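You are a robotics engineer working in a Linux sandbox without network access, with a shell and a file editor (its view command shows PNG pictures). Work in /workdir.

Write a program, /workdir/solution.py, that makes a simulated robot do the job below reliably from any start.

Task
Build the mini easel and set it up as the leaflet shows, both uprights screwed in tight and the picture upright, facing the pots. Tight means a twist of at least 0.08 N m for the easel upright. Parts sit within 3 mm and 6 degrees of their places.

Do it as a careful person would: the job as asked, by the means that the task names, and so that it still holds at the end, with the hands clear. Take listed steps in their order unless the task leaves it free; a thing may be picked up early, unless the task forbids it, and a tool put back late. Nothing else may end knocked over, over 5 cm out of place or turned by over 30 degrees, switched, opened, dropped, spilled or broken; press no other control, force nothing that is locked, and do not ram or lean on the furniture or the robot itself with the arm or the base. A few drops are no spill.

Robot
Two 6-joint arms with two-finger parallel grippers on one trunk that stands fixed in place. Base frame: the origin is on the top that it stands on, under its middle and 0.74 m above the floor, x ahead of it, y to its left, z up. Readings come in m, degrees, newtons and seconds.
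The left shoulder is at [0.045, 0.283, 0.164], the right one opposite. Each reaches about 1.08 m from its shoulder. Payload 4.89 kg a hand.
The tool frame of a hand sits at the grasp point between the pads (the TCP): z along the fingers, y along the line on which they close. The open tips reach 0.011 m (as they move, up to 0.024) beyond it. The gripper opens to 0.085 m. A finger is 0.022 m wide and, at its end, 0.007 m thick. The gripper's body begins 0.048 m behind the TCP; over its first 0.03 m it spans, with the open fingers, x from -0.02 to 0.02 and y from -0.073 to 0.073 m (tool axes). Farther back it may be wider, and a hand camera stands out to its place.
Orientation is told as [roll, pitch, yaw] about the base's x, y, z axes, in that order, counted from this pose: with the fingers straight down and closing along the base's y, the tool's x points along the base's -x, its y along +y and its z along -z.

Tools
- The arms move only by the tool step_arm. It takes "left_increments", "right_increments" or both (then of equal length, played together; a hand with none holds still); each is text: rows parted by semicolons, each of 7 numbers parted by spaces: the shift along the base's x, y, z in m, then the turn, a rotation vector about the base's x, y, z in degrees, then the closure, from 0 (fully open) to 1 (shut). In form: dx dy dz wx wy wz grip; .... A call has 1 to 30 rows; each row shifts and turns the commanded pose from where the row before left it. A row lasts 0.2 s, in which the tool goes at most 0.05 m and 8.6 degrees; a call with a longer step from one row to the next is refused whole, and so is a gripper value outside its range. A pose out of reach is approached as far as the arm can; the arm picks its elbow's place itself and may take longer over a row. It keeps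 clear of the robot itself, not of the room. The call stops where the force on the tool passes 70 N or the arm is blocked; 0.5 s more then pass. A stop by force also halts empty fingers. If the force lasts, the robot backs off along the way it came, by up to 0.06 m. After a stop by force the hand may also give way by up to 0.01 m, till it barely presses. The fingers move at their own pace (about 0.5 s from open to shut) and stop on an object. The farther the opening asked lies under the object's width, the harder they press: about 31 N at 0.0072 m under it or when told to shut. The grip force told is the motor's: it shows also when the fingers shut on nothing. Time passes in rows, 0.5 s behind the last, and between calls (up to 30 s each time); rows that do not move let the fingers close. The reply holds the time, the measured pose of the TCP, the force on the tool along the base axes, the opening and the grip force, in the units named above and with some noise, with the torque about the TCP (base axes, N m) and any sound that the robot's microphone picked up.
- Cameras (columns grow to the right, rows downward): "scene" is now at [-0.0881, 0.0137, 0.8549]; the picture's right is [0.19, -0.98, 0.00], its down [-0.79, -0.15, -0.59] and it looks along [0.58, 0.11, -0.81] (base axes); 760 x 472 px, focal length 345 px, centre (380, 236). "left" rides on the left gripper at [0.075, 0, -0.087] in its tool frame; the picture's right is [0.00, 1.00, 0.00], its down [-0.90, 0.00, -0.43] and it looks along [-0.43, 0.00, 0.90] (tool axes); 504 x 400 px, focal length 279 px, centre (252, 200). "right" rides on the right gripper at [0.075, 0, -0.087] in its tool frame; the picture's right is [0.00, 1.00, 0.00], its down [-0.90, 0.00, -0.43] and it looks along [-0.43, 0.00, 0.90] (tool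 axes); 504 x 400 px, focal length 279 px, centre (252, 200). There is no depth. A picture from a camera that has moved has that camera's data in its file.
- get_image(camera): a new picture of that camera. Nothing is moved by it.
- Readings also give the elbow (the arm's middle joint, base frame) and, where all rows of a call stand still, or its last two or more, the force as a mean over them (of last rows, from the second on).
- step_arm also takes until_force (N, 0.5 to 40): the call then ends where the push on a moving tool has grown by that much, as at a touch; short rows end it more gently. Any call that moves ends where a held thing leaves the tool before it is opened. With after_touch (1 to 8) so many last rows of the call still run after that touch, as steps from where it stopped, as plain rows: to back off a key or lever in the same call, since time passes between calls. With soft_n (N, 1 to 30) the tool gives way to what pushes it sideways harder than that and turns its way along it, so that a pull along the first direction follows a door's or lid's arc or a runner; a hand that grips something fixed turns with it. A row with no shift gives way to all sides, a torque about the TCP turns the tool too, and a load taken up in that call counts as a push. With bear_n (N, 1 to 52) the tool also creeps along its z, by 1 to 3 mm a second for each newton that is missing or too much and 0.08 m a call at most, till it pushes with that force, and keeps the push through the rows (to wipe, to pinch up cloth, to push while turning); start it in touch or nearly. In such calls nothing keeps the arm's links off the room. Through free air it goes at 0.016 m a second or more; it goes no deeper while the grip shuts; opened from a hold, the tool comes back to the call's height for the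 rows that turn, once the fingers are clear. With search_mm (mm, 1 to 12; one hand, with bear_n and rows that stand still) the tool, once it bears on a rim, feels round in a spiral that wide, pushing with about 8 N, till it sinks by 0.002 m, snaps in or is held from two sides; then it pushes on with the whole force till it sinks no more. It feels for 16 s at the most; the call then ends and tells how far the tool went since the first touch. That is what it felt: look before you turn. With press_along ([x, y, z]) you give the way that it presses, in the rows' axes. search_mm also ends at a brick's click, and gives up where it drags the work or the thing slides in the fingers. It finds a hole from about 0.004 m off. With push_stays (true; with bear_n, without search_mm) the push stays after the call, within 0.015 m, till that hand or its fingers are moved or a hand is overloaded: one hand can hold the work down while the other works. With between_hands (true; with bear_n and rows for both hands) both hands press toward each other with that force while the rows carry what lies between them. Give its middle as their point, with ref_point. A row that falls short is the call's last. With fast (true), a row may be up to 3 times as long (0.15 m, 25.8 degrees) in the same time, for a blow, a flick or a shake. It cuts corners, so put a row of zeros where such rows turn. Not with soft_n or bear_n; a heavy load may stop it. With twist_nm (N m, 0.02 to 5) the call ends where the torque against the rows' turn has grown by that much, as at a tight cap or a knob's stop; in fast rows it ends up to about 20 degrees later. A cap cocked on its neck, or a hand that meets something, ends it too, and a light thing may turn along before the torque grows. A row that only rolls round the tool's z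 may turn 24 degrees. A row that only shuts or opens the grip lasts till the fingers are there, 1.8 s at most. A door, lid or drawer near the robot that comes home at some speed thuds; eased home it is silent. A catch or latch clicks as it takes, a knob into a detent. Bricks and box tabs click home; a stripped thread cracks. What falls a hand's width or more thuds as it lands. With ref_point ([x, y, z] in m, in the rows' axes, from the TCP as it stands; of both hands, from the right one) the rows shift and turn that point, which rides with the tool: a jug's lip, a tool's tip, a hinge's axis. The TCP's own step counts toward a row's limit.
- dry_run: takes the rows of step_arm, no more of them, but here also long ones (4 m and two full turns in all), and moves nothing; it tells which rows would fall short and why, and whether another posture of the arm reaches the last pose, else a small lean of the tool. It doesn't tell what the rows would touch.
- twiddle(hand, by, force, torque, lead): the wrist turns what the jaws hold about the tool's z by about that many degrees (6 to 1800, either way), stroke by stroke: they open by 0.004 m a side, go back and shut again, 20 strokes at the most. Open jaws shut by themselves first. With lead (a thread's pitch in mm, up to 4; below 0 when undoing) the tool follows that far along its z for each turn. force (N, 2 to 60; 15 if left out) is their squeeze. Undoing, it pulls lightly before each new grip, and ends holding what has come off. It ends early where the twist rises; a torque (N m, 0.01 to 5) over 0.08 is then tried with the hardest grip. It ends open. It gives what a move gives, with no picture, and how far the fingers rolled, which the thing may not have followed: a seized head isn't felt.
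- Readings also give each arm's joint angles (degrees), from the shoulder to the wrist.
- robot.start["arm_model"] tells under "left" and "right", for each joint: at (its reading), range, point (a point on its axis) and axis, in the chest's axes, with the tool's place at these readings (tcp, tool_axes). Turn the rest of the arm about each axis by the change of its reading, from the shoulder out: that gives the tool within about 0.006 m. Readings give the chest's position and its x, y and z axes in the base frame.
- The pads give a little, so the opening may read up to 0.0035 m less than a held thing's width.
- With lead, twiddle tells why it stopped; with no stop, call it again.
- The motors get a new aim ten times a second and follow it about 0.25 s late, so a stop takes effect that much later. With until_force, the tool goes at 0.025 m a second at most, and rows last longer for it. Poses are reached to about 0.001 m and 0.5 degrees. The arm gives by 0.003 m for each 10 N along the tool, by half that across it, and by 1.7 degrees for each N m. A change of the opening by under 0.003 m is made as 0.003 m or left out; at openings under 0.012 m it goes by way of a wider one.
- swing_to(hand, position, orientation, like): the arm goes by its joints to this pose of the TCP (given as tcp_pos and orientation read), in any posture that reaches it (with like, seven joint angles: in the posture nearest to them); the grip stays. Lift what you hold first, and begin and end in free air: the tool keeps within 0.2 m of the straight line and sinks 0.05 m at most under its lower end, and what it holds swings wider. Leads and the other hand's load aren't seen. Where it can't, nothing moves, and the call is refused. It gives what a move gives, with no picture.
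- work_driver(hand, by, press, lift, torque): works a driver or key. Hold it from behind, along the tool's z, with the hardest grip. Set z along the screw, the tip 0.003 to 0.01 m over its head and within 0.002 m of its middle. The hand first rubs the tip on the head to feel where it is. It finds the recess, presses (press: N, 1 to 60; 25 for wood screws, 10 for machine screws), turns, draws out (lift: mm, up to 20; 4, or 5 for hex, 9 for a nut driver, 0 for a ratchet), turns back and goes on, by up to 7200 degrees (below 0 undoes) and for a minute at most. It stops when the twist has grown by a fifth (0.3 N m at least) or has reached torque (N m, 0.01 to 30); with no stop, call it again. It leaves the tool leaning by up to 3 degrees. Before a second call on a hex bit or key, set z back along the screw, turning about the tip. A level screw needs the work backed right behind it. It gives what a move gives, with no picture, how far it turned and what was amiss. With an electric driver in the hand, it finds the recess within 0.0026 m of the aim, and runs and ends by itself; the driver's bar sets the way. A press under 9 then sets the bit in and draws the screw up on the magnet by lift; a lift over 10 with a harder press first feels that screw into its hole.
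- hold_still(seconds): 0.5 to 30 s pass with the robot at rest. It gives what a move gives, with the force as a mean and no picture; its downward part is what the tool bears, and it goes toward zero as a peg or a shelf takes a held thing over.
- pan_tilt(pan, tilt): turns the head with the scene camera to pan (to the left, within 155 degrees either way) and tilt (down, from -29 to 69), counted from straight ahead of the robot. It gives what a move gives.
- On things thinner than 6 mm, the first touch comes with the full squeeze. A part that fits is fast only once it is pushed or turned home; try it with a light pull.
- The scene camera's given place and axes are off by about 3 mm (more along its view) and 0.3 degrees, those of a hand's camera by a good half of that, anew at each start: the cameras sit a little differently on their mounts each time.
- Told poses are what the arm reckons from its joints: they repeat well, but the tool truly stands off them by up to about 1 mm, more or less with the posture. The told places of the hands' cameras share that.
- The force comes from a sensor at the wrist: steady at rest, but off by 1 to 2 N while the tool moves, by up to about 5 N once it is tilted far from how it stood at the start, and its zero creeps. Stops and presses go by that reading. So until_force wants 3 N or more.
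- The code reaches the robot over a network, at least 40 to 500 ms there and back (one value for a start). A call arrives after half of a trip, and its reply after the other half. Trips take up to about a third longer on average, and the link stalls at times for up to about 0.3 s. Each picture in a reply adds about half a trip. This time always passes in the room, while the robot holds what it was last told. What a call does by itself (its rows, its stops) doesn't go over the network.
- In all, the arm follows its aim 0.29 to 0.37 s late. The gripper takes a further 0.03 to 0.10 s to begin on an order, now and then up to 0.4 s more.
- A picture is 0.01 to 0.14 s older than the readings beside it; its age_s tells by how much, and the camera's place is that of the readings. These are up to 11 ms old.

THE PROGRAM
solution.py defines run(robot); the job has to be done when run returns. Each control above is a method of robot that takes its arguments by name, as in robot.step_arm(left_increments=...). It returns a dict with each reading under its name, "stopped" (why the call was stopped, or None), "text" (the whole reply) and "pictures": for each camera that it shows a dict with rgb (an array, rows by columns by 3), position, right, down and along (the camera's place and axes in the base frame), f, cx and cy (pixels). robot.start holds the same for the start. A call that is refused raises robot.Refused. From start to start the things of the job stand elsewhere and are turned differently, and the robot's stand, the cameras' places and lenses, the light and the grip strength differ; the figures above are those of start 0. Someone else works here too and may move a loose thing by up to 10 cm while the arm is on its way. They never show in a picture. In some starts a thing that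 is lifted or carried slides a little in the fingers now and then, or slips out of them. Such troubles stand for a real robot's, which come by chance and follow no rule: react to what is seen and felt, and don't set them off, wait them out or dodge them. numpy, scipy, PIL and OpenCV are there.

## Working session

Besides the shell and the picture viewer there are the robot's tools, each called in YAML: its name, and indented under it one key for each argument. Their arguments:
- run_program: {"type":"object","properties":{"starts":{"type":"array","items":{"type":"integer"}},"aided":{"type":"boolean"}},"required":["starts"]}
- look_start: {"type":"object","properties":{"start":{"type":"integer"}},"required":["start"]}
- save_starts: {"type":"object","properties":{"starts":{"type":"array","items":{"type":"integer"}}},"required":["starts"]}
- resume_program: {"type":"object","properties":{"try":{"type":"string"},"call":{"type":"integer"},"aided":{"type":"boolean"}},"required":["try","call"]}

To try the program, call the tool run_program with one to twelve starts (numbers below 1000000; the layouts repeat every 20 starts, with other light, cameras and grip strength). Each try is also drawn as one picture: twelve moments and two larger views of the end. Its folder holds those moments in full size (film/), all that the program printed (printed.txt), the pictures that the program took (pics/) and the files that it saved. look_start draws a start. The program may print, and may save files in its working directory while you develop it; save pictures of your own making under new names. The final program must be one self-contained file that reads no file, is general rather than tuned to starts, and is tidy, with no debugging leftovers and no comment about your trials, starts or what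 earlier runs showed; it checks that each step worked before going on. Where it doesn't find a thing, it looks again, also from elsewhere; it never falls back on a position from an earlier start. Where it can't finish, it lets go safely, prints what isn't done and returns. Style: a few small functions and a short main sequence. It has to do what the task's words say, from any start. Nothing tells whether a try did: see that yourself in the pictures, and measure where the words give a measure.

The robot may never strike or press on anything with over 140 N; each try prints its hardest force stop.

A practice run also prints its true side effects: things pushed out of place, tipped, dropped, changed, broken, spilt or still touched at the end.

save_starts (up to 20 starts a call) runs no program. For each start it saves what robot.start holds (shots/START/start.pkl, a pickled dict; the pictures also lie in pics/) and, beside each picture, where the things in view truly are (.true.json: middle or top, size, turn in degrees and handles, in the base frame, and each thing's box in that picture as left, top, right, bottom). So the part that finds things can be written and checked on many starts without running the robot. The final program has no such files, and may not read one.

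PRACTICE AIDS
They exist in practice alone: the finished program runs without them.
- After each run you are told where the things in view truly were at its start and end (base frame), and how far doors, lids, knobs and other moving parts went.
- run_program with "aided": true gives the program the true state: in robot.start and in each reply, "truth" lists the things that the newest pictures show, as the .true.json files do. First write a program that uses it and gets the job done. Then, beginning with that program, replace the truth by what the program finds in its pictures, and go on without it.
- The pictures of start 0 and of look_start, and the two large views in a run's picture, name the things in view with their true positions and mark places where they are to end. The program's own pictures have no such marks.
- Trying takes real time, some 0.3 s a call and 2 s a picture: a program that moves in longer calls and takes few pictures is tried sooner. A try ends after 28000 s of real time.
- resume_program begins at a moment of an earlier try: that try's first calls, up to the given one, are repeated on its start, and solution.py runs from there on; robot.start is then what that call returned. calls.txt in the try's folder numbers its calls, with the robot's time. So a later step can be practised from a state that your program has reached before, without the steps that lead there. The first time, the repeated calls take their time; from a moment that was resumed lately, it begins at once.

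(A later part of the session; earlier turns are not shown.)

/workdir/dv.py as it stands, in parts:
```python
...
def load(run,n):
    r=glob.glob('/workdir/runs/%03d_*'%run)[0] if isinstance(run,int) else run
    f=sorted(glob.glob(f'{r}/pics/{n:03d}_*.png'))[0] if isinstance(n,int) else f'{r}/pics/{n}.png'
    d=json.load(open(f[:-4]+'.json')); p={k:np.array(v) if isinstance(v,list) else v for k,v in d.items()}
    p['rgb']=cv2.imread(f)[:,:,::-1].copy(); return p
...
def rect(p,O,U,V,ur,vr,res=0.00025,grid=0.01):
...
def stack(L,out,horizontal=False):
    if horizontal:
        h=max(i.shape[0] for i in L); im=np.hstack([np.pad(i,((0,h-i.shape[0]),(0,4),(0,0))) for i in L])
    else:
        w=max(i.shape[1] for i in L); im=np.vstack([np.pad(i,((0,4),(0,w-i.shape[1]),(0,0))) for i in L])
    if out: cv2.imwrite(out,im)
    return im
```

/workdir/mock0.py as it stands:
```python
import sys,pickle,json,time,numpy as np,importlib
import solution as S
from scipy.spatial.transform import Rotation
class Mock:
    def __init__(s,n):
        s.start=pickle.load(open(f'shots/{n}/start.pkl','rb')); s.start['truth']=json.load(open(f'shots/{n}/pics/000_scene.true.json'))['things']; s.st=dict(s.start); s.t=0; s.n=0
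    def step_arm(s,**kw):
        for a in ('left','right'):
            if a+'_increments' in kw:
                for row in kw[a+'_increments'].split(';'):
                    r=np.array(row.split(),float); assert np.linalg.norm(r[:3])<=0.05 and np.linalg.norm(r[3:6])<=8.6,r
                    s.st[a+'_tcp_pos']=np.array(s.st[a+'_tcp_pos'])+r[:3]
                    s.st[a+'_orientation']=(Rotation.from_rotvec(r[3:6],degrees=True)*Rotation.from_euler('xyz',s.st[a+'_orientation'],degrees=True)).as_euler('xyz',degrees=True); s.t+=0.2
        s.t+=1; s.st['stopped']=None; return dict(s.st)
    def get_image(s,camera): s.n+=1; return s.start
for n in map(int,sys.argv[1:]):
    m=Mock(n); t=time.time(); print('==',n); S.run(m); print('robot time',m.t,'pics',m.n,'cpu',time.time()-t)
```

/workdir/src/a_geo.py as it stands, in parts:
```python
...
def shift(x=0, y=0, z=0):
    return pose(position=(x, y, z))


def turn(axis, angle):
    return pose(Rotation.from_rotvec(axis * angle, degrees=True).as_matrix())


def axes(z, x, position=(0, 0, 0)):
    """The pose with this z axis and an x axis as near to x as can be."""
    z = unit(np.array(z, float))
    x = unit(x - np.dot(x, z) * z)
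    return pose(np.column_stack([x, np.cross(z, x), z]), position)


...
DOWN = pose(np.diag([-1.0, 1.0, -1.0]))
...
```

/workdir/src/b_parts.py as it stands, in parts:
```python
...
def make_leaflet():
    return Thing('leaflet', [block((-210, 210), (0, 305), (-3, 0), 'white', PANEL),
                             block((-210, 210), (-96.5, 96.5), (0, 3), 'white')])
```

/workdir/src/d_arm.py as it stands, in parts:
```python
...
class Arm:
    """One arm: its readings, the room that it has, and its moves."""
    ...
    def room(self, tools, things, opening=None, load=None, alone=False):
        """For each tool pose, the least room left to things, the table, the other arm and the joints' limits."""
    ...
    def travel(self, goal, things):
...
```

View /workdir/view/a.png

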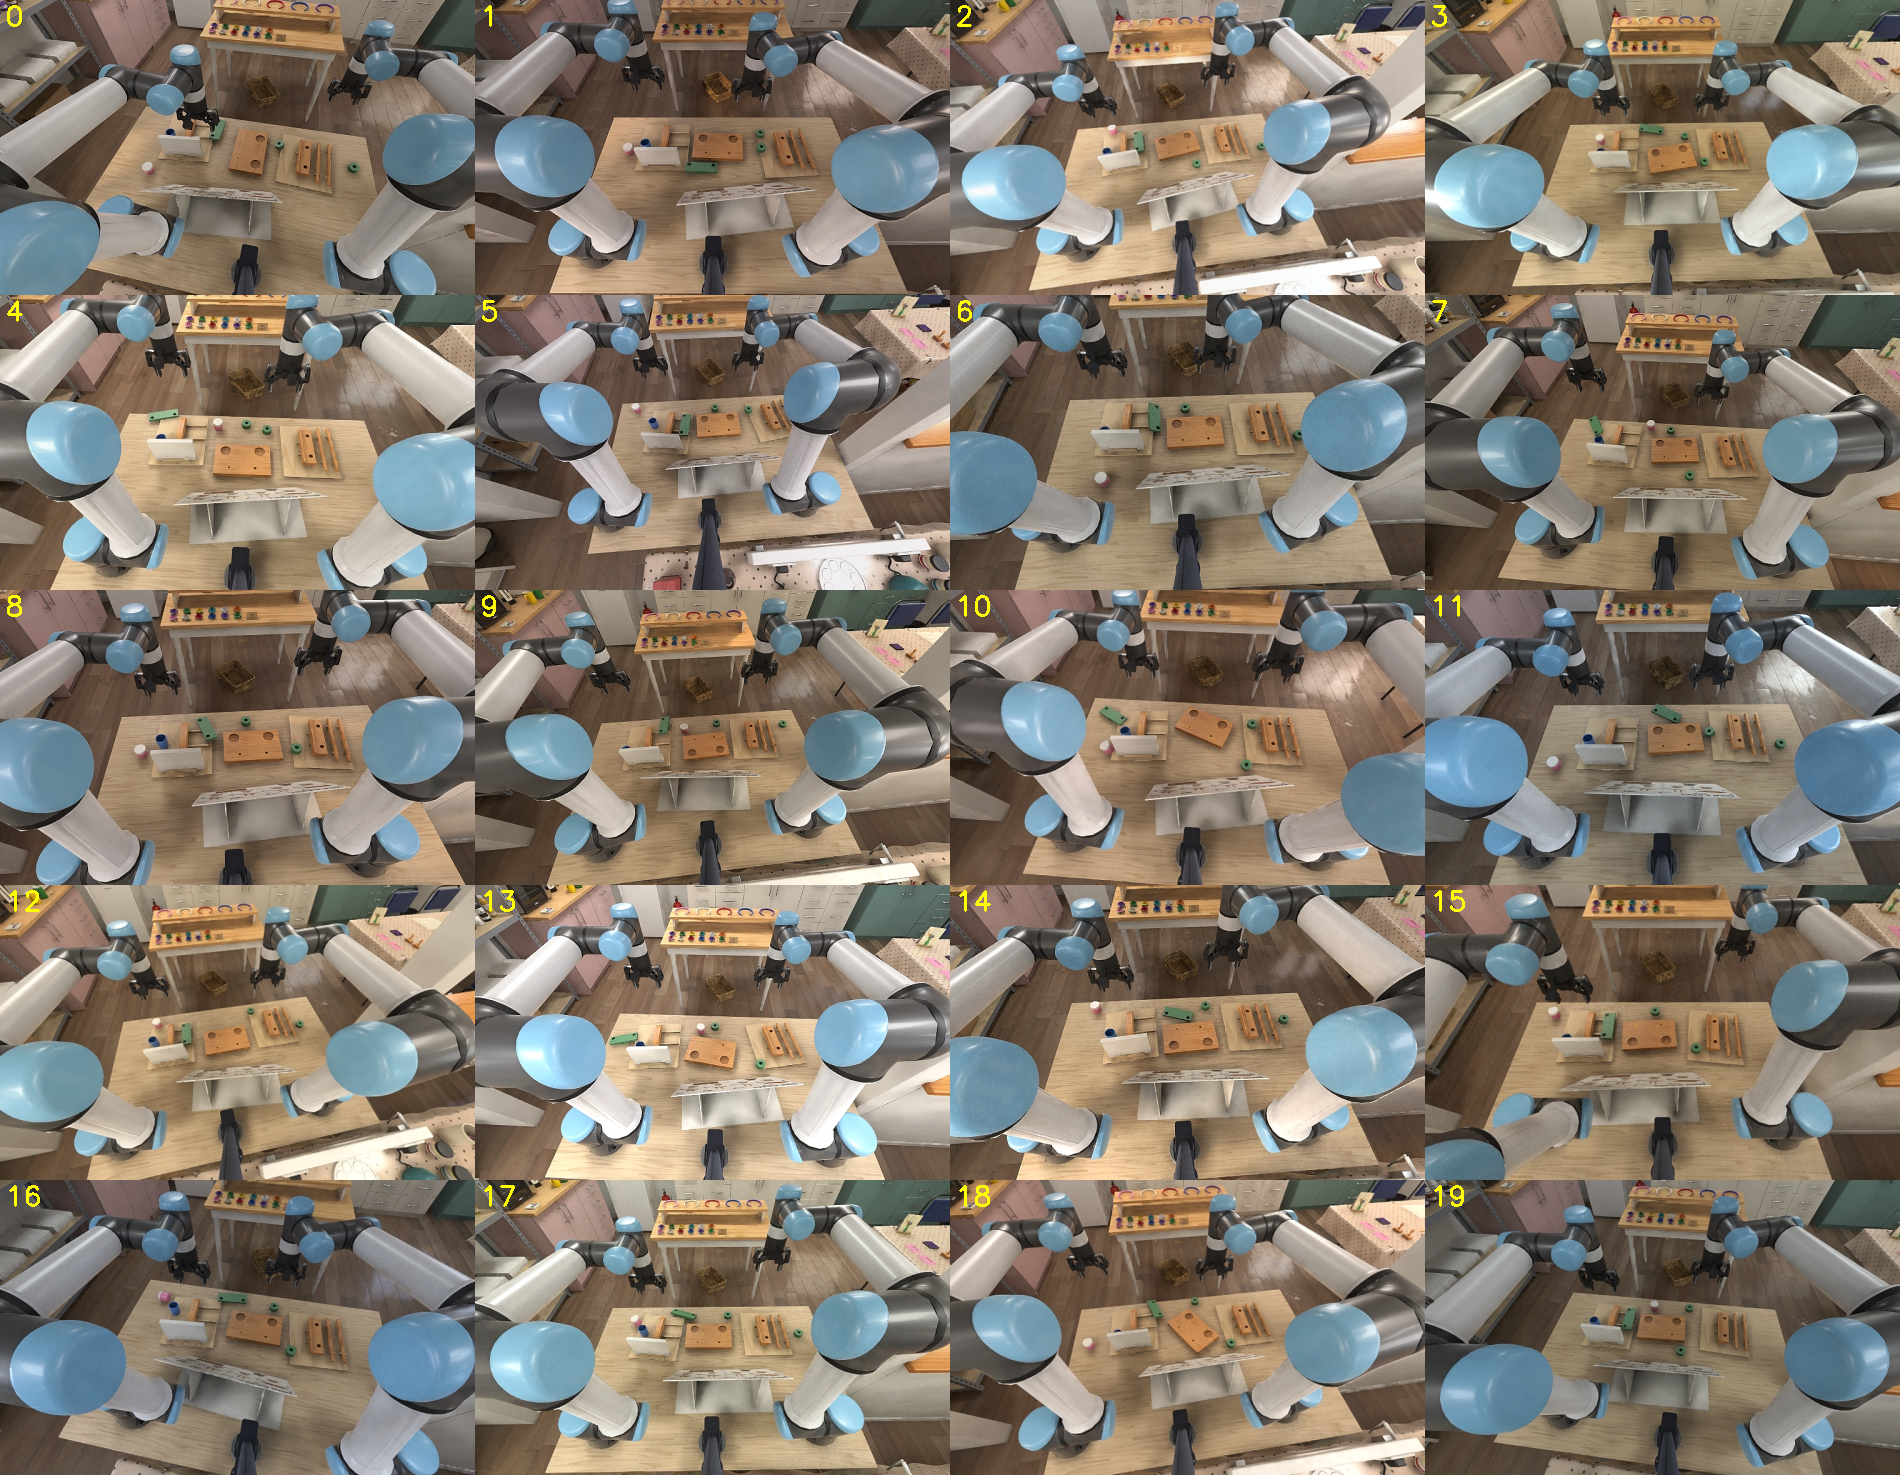

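View /workdir/view/a2.png

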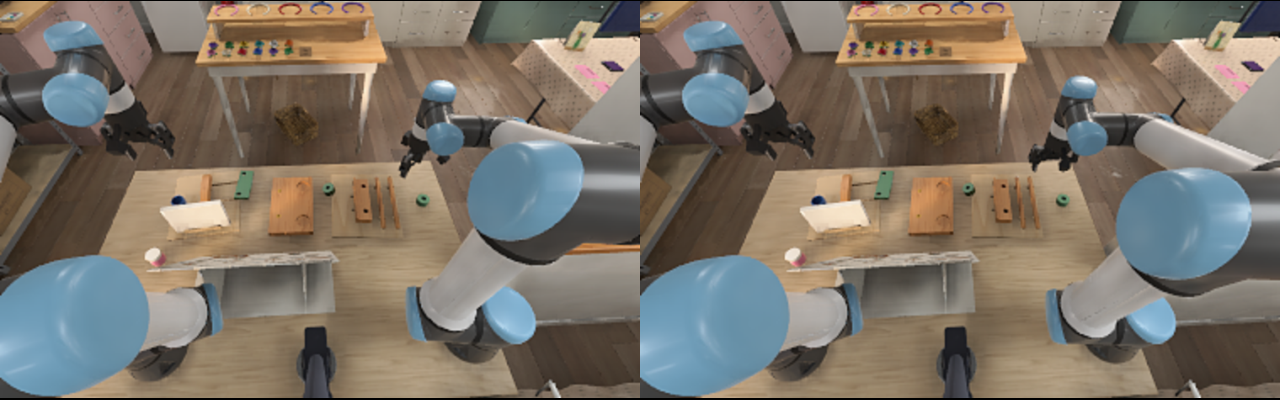

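```bash
cd /workdir; cat > src/x_room.py <<'EOF'


def run(robot):
    L, R = Arm(robot, 'left'), Arm(robot, 'right'); L.other, R.other = R, L
    th = make_leaflet(); th.pose = shift(200, 0, 0) @ turn(Z, 90); things = [th]
    for a in (L, R):
        a.travel(shift(480, a.side * 120, 330) @ DOWN, things)
    for pan, tilt in ((-50, 35), (-95, 30), (-140, 30), (50, 35), (95, 30), (140, 30), (0, 55)):
        robot.pan_tilt(pan=pan, tilt=tilt); robot.get_image(camera='scene')
    for a in (L, R):
        for p, z in (((560, a.side * 260, 330), (-0.45, a.side * 0.6, -0.5)), ((620, a.side * 150, 330), (-0.3, a.side * 0.5, -0.6))):
            for zz in (z,):
                g = axes(zz, Z, p)
                print(a.room(g, things))
                try:
                    a.travel(g, things); robot.get_image(camera=a.name); print(a.reply['text'][-300:].replace('\n', '|'))
                except Trouble as e: print(e)
        a.travel(shift(480, a.side * 200, 330) @ DOWN, things)
EOF
cat src/a_geo.py src/b_parts.py src/c_robot.py src/d_arm.py src/x_room.py > solution.py
sed -i 's/    def get_image/    def pan_tilt(s,**k): return s.st\n    def get_image/' mock0.py; python3 mock0.py 4 | cut -c1-100
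```

```text
== 4
[17.90403375]
ht_moment: [0.0, 0.0, 0.0]|right_opening: 0.0851|right_gripper_force: 0.0|right_joint angles: [16.9,
[-6.54827235]
ht_moment: [0.0, 0.0, 0.0]|right_opening: 0.0851|right_gripper_force: 0.0|right_joint angles: [16.9,
[17.90403375]
ht_moment: [0.0, 0.0, 0.0]|right_opening: 0.0851|right_gripper_force: 0.0|right_joint angles: [16.9,
[-6.54827235]
ht_moment: [0.0, 0.0, 0.0]|right_opening: 0.0851|right_gripper_force: 0.0|right_joint angles: [16.9,
robot time 22.19999999999997 pics 11 cpu 0.0774543285369873
```

```bash
cd /workdir; sed -i 's/((620, a.side \* 150, 330)/((570, a.side * 200, 300)/; s/; print(a.reply.*$//' src/x_room.py; cat src/a_geo.py src/b_parts.py src/c_robot.py src/d_arm.py src/x_room.py > solution.py;  python3 mock0.py 4 | cut -c1-100
```

```text
== 4
[17.90403375]
[28.82384246]
[17.90403375]
[28.82384246]
robot time 21.399999999999974 pics 11 cpu 0.07528901100158691
```

run_program:
  starts: [100,105]
  aided: true

```text
start 100: the program ran to its end; ended at 36 s after 26 calls; force stops 0; side effects: none; picture: runs/014_start100/film.png
truly, at the start (base frame, m): easel base middle [0.508, 0.068, 0.013], turned -1.0 degrees; spacer collar middle [0.568, -0.069, 0.018], turned 71.0 degrees; spacer collar middle [0.506, -0.41, 0.012], turned 162.0 degrees; canvas ledge middle [0.506, -0.183, 0.035], turned 177.0 degrees; posy study canvas middle [0.432, 0.369, 0.074], turned 96.0 degrees; canvas clamp middle [0.606, 0.249, 0.015], turned -1.0 degrees; arched crest rail middle [0.574, 0.381, 0.037], turned -174.0 degrees; rinsing beaker middle [0.51, 0.458, 0.037], turned 96.0 degrees; paint tub middle [0.319, 0.494, 0.023], turned -36.0 degrees; easel upright middle [0.5, -0.297, 0.025], turned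 87.0 degrees; easel upright middle [0.503, -0.249, 0.025], turned 87.0 degrees; mini easel leaflet middle [0.202, 0.144, 0.133], turned 96.0 degrees; upright rest board middle [0.505, -0.196, 0.013], turned 87.0 degrees; canvas rest board middle [0.539, 0.381, 0.013], turned 96.0 degrees
truly, at the end (base frame, m): easel base middle [0.508, 0.068, 0.013], turned -1.0 degrees; spacer collar middle [0.568, -0.069, 0.018], turned 71.0 degrees; spacer collar middle [0.506, -0.41, 0.012], turned 162.0 degrees; canvas ledge middle [0.506, -0.183, 0.035], turned 177.0 degrees; posy study canvas middle [0.432, 0.369, 0.074], turned 96.0 degrees; canvas clamp middle [0.606, 0.249, 0.015], turned -1.0 degrees; arched crest rail middle [0.574, 0.381, 0.037], turned -174.0 degrees; rinsing beaker middle [0.51, 0.458, 0.037], turned 96.0 degrees; paint tub middle [0.319, 0.494, 0.023], turned -36.0 degrees; easel upright middle [0.5, -0.297, 0.025], turned 87.0 degrees; easel upright middle [0.503, -0.249, 0.025], turned 87.0 degrees; upright rest board middle [0.505, -0.196, 0.013], turned 87.0 degrees; mini easel leaflet middle [0.202, 0.144, 0.133], turned 96.0 degrees; canvas rest board middle [0.539, 0.381, 0.013], turned 96.0 degrees
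[17.90403375]
[28.82384246]
[17.90403375]
[28.82384246]

start 105: the program ran to its end; ended at 36 s after 26 calls; force stops 0; side effects: none; picture: runs/014_start105/film.png
truly, at the start (base frame, m): easel base middle [0.498, -0.08, 0.013], turned 91.0 degrees; spacer collar middle [0.626, -0.073, 0.012], turned -154.0 degrees; spacer collar middle [0.591, -0.269, 0.021], turned -72.0 degrees; canvas ledge middle [0.525, -0.384, 0.035], turned -171.0 degrees; posy study canvas middle [0.376, 0.209, 0.074], turned 82.0 degrees; canvas clamp middle [0.506, 0.104, 0.023], turned -8.0 degrees; arched crest rail middle [0.517, 0.187, 0.037], turned 172.0 degrees; rinsing beaker middle [0.518, 0.277, 0.037], turned 172.0 degrees; paint tub middle [0.648, 0.394, 0.023], turned -11.0 degrees; easel upright middle [0.543, -0.497, 0.025], turned 99.0 degrees; easel upright middle [0.535, -0.449, 0.025], turned 99.0 degrees; canvas rest board middle [0.483, 0.195, 0.013], turned 82.0 degrees; upright rest board middle [0.527, -0.397, 0.013], turned 99.0 degrees
truly, at the end (base frame, m): easel base middle [0.498, -0.08, 0.013], turned 91.0 degrees; spacer collar middle [0.626, -0.073, 0.012], turned -154.0 degrees; spacer collar middle [0.591, -0.269, 0.021], turned -72.0 degrees; canvas ledge middle [0.525, -0.384, 0.035], turned -171.0 degrees; posy study canvas middle [0.376, 0.209, 0.074], turned 82.0 degrees; canvas clamp middle [0.506, 0.104, 0.023], turned -8.0 degrees; arched crest rail middle [0.517, 0.187, 0.037], turned 172.0 degrees; rinsing beaker middle [0.518, 0.277, 0.037], turned 172.0 degrees; paint tub middle [0.648, 0.394, 0.023], turned -11.0 degrees; easel upright middle [0.543, -0.497, 0.025], turned 99.0 degrees; easel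 upright middle [0.535, -0.449, 0.025], turned 99.0 degrees; canvas rest board middle [0.483, 0.195, 0.013], turned 82.0 degrees; upright rest board middle [0.527, -0.397, 0.013], turned 99.0 degrees; mini easel leaflet middle [0.208, -0.068, 0.133], turned 92.0 degrees
[17.90403375]
[28.82384246]
[17.90403375]
[28.82384246]
```

```bash
cd /workdir; python3 - <<'EOF'
import cv2,numpy as np,glob
for s in (100,105):
    fs=[f for f in sorted(glob.glob(f'runs/014_start{s}/pics/*.png')) if '000_' not in f]
    L=[]
    for f in fs:
        i=cv2.imread(f); i=cv2.resize(i,(int(i.shape[1]*380/i.shape[0]),380)); i=np.pad(i,((0,0),(0,612-i.shape[1]),(0,0))); cv2.putText(i,f[-13:-4],(5,20),0,0.6,(0,255,255),2); L.append(i)
    while len(L)%3: L.append(0*L[0])
    cv2.imwrite(f'view/r{s}.png',np.vstack([np.hstack(L[i:i+3]) for i in range(0,len(L),3)]))
EOF
```

```text
(no output)
```

View /workdir/view/r100.png

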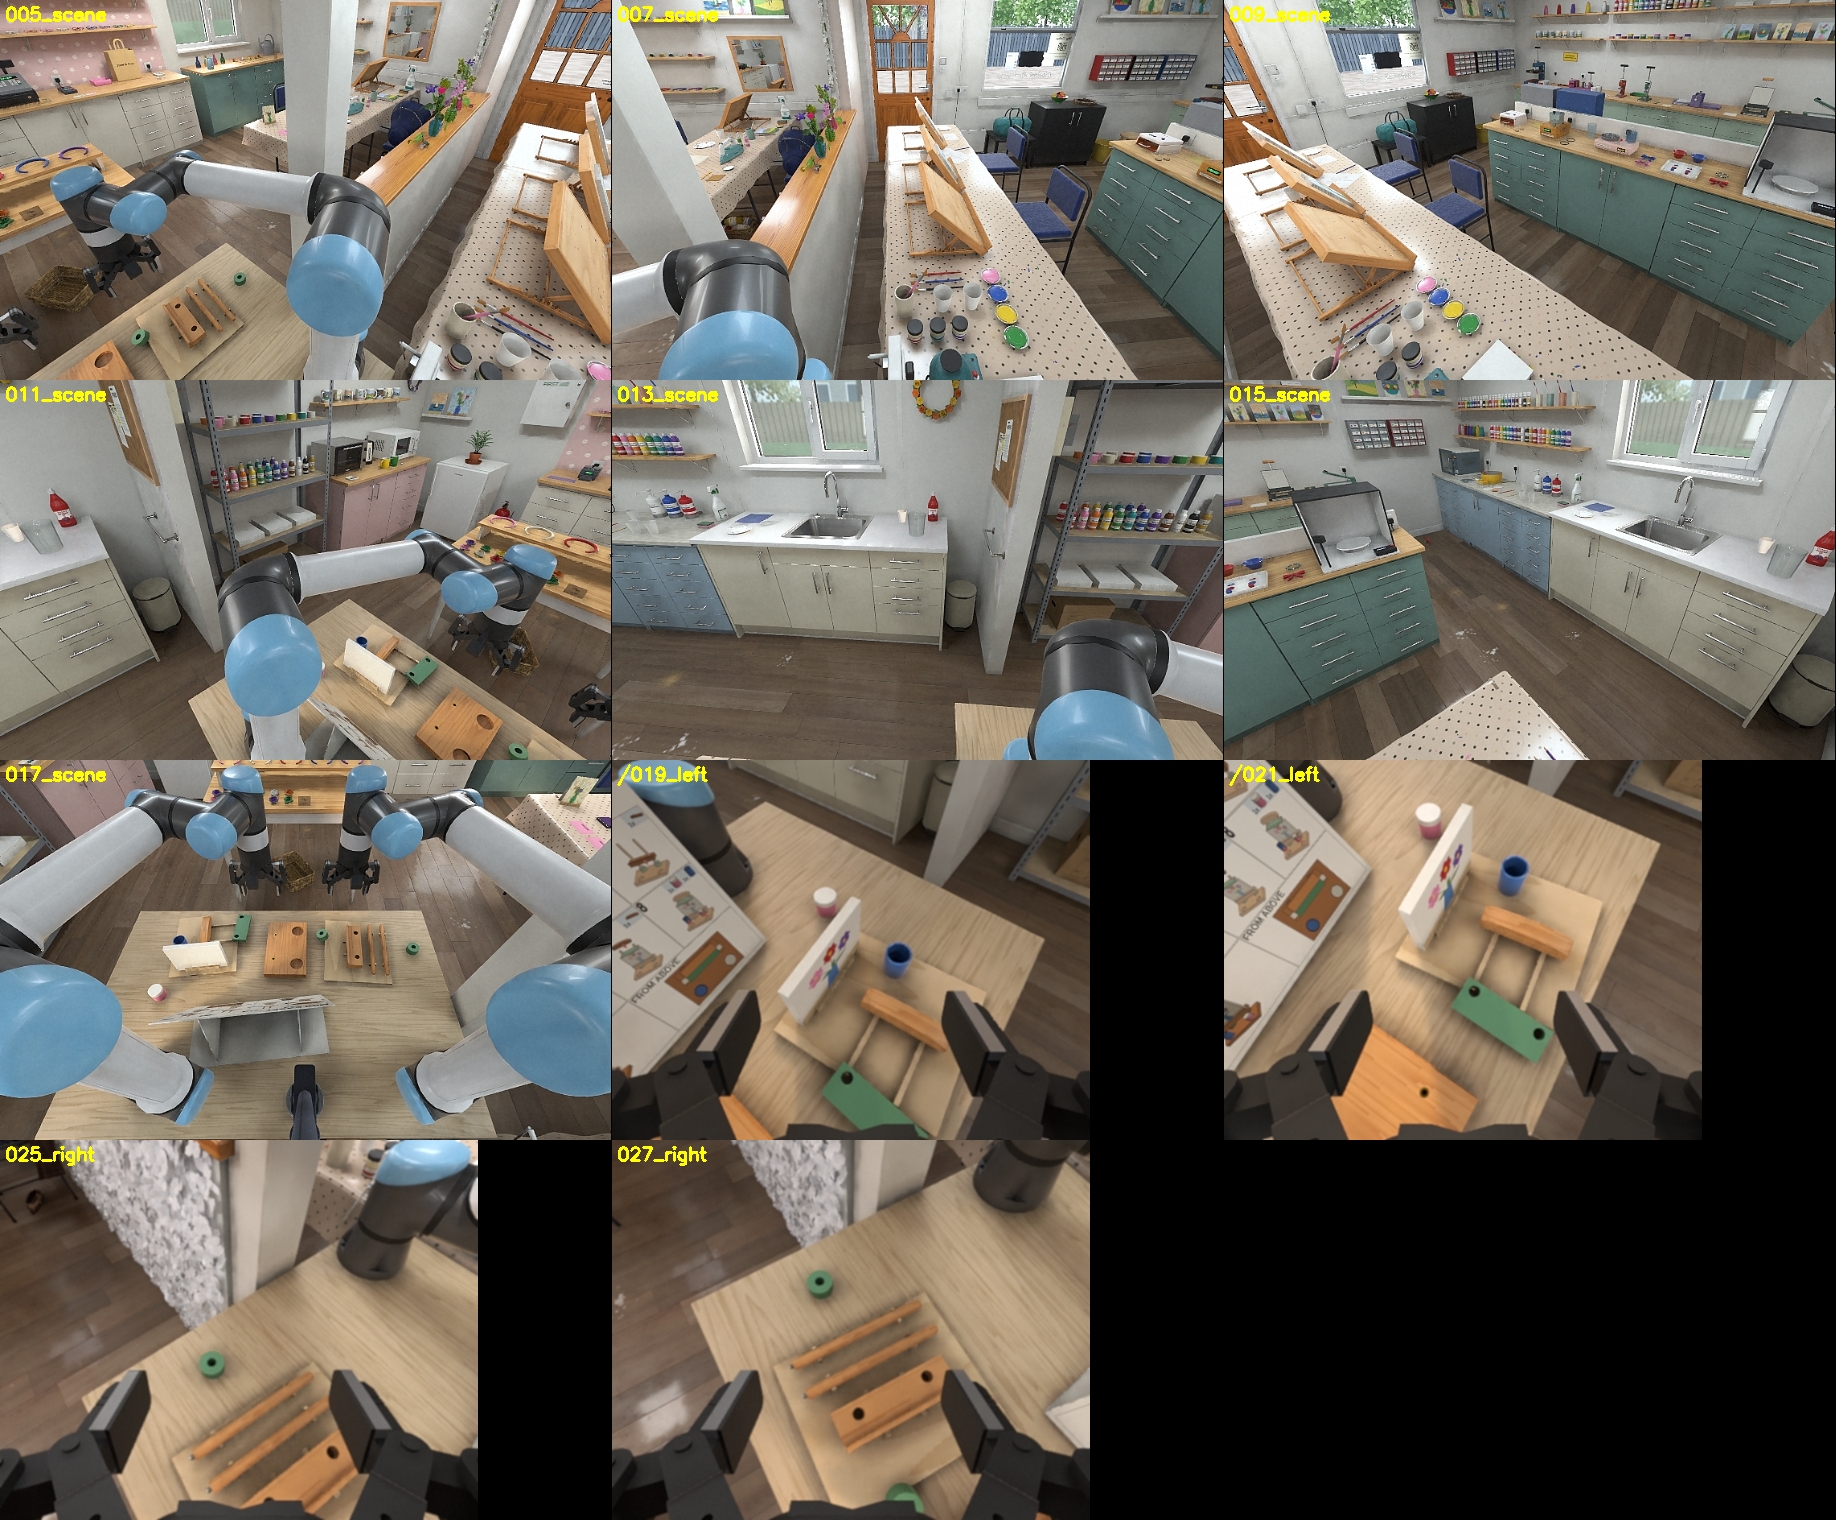

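View /workdir/view/r105.png

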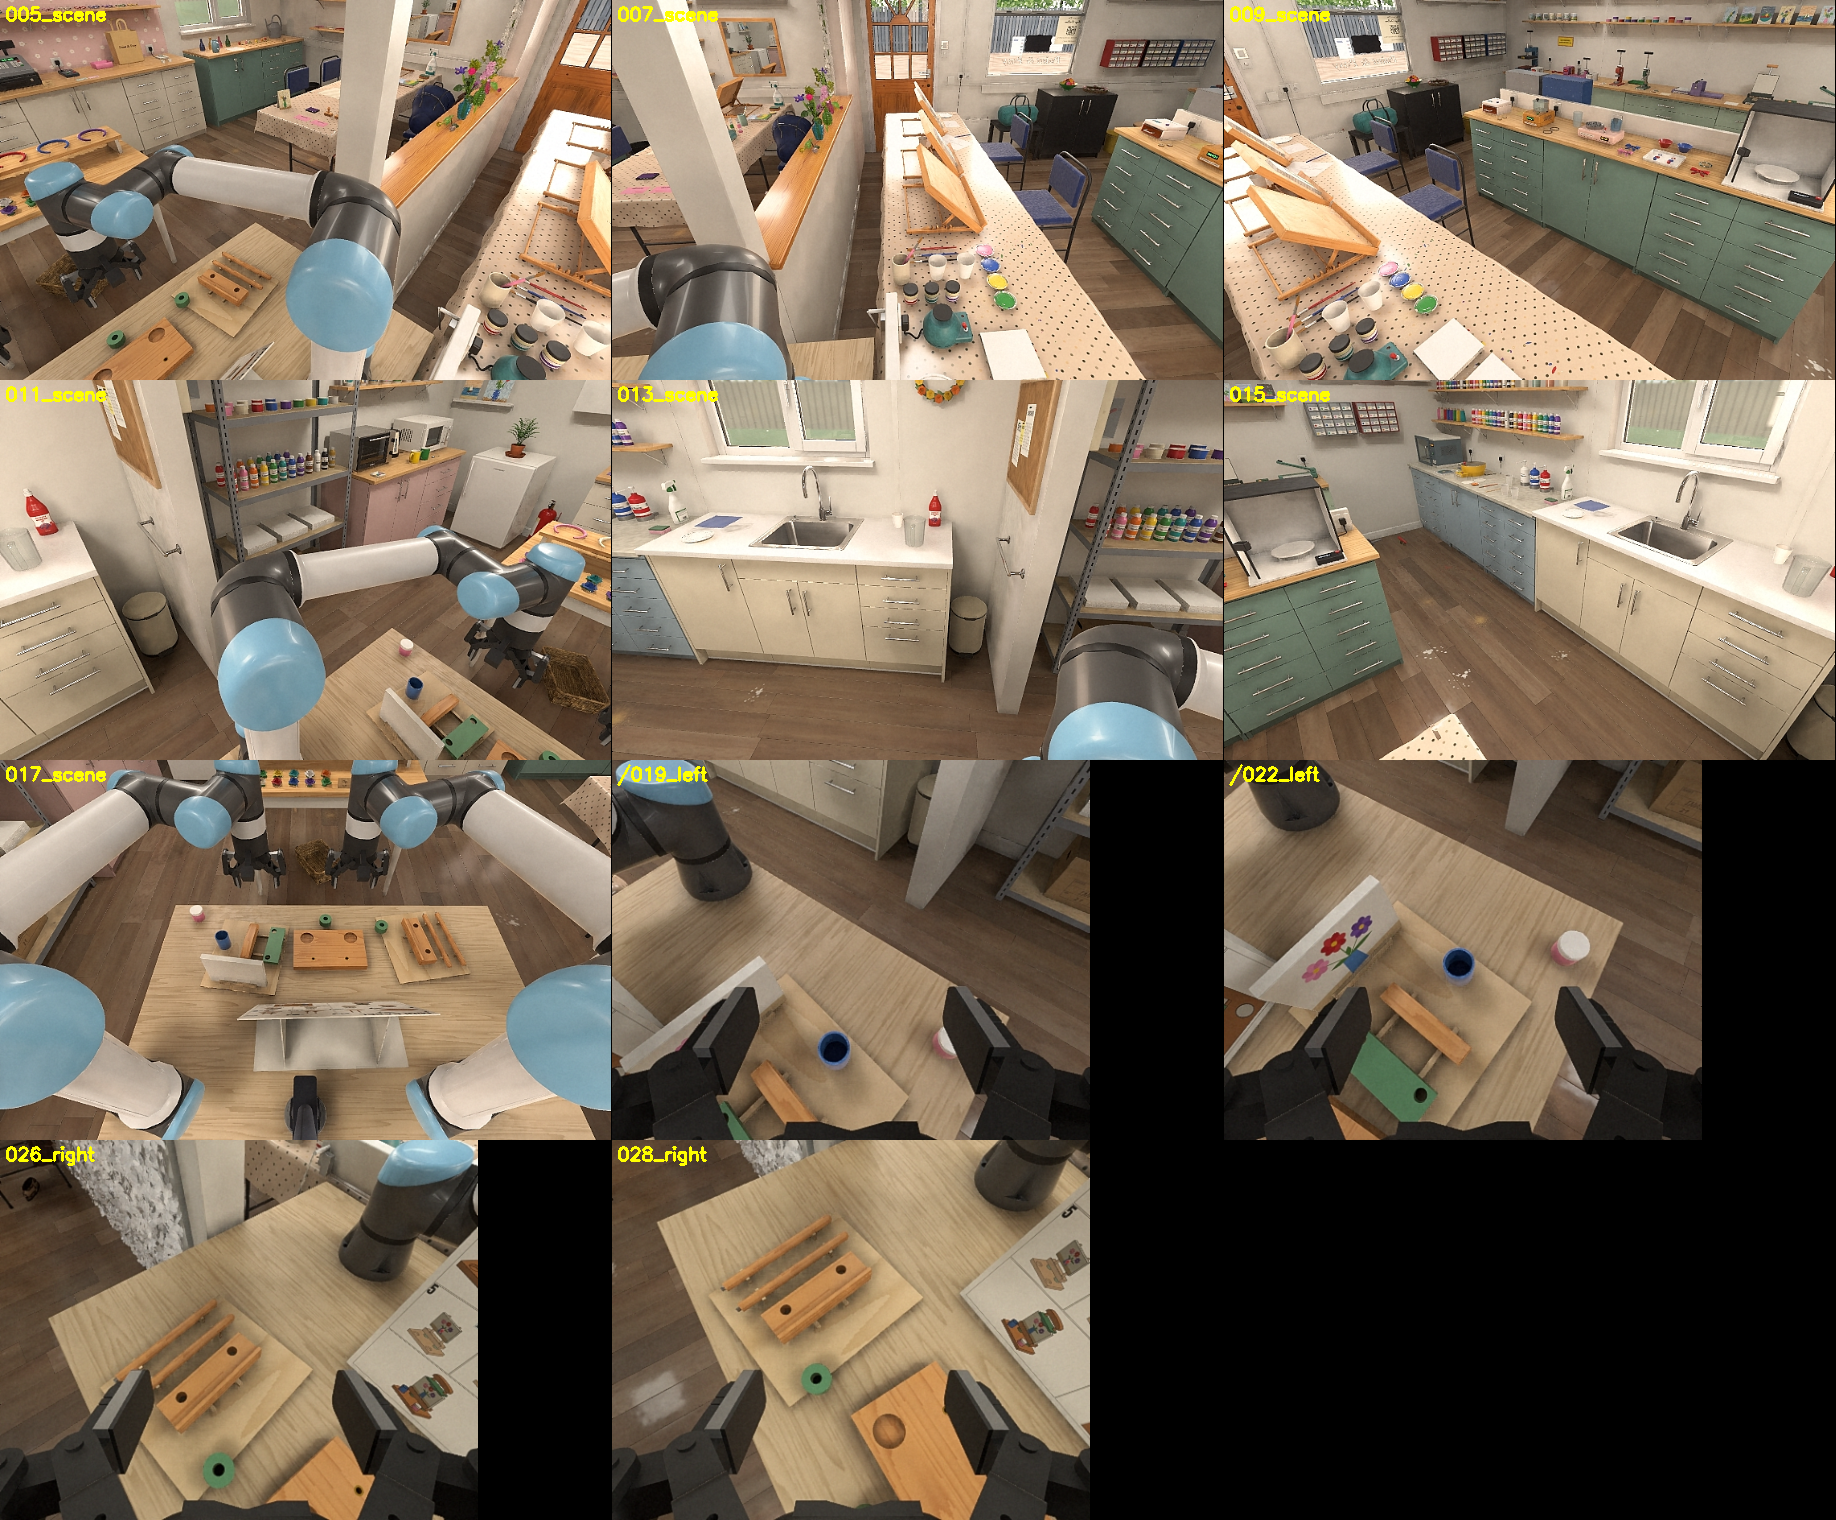

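```bash
cd /workdir; python3 - <<'EOF'
from dv import *
L=[]
for s,n in ((100,17),(105,17)):
    p=load(f'runs/014_start{s}',n)
    L.append(rect(p,[0,0,0],[0,-1,0],[-1,0,0],(-0.75,0.8),(-0.8,0.25),res=0.002,grid=0.1))
M=[]
for s,n in ((100,25),(105,26)):
    p=load(f'runs/014_start{s}',n)
    M.append(rect(p,[0,0,0],[0,-1,0],[-1,0,0],(0.2,1.0),(-0.8,0.1),res=0.00104,grid=0.05))
stack([stack(L,None,True),stack(M,None,True)],'view/a.png')
EOF
```

```text
(no output)
```

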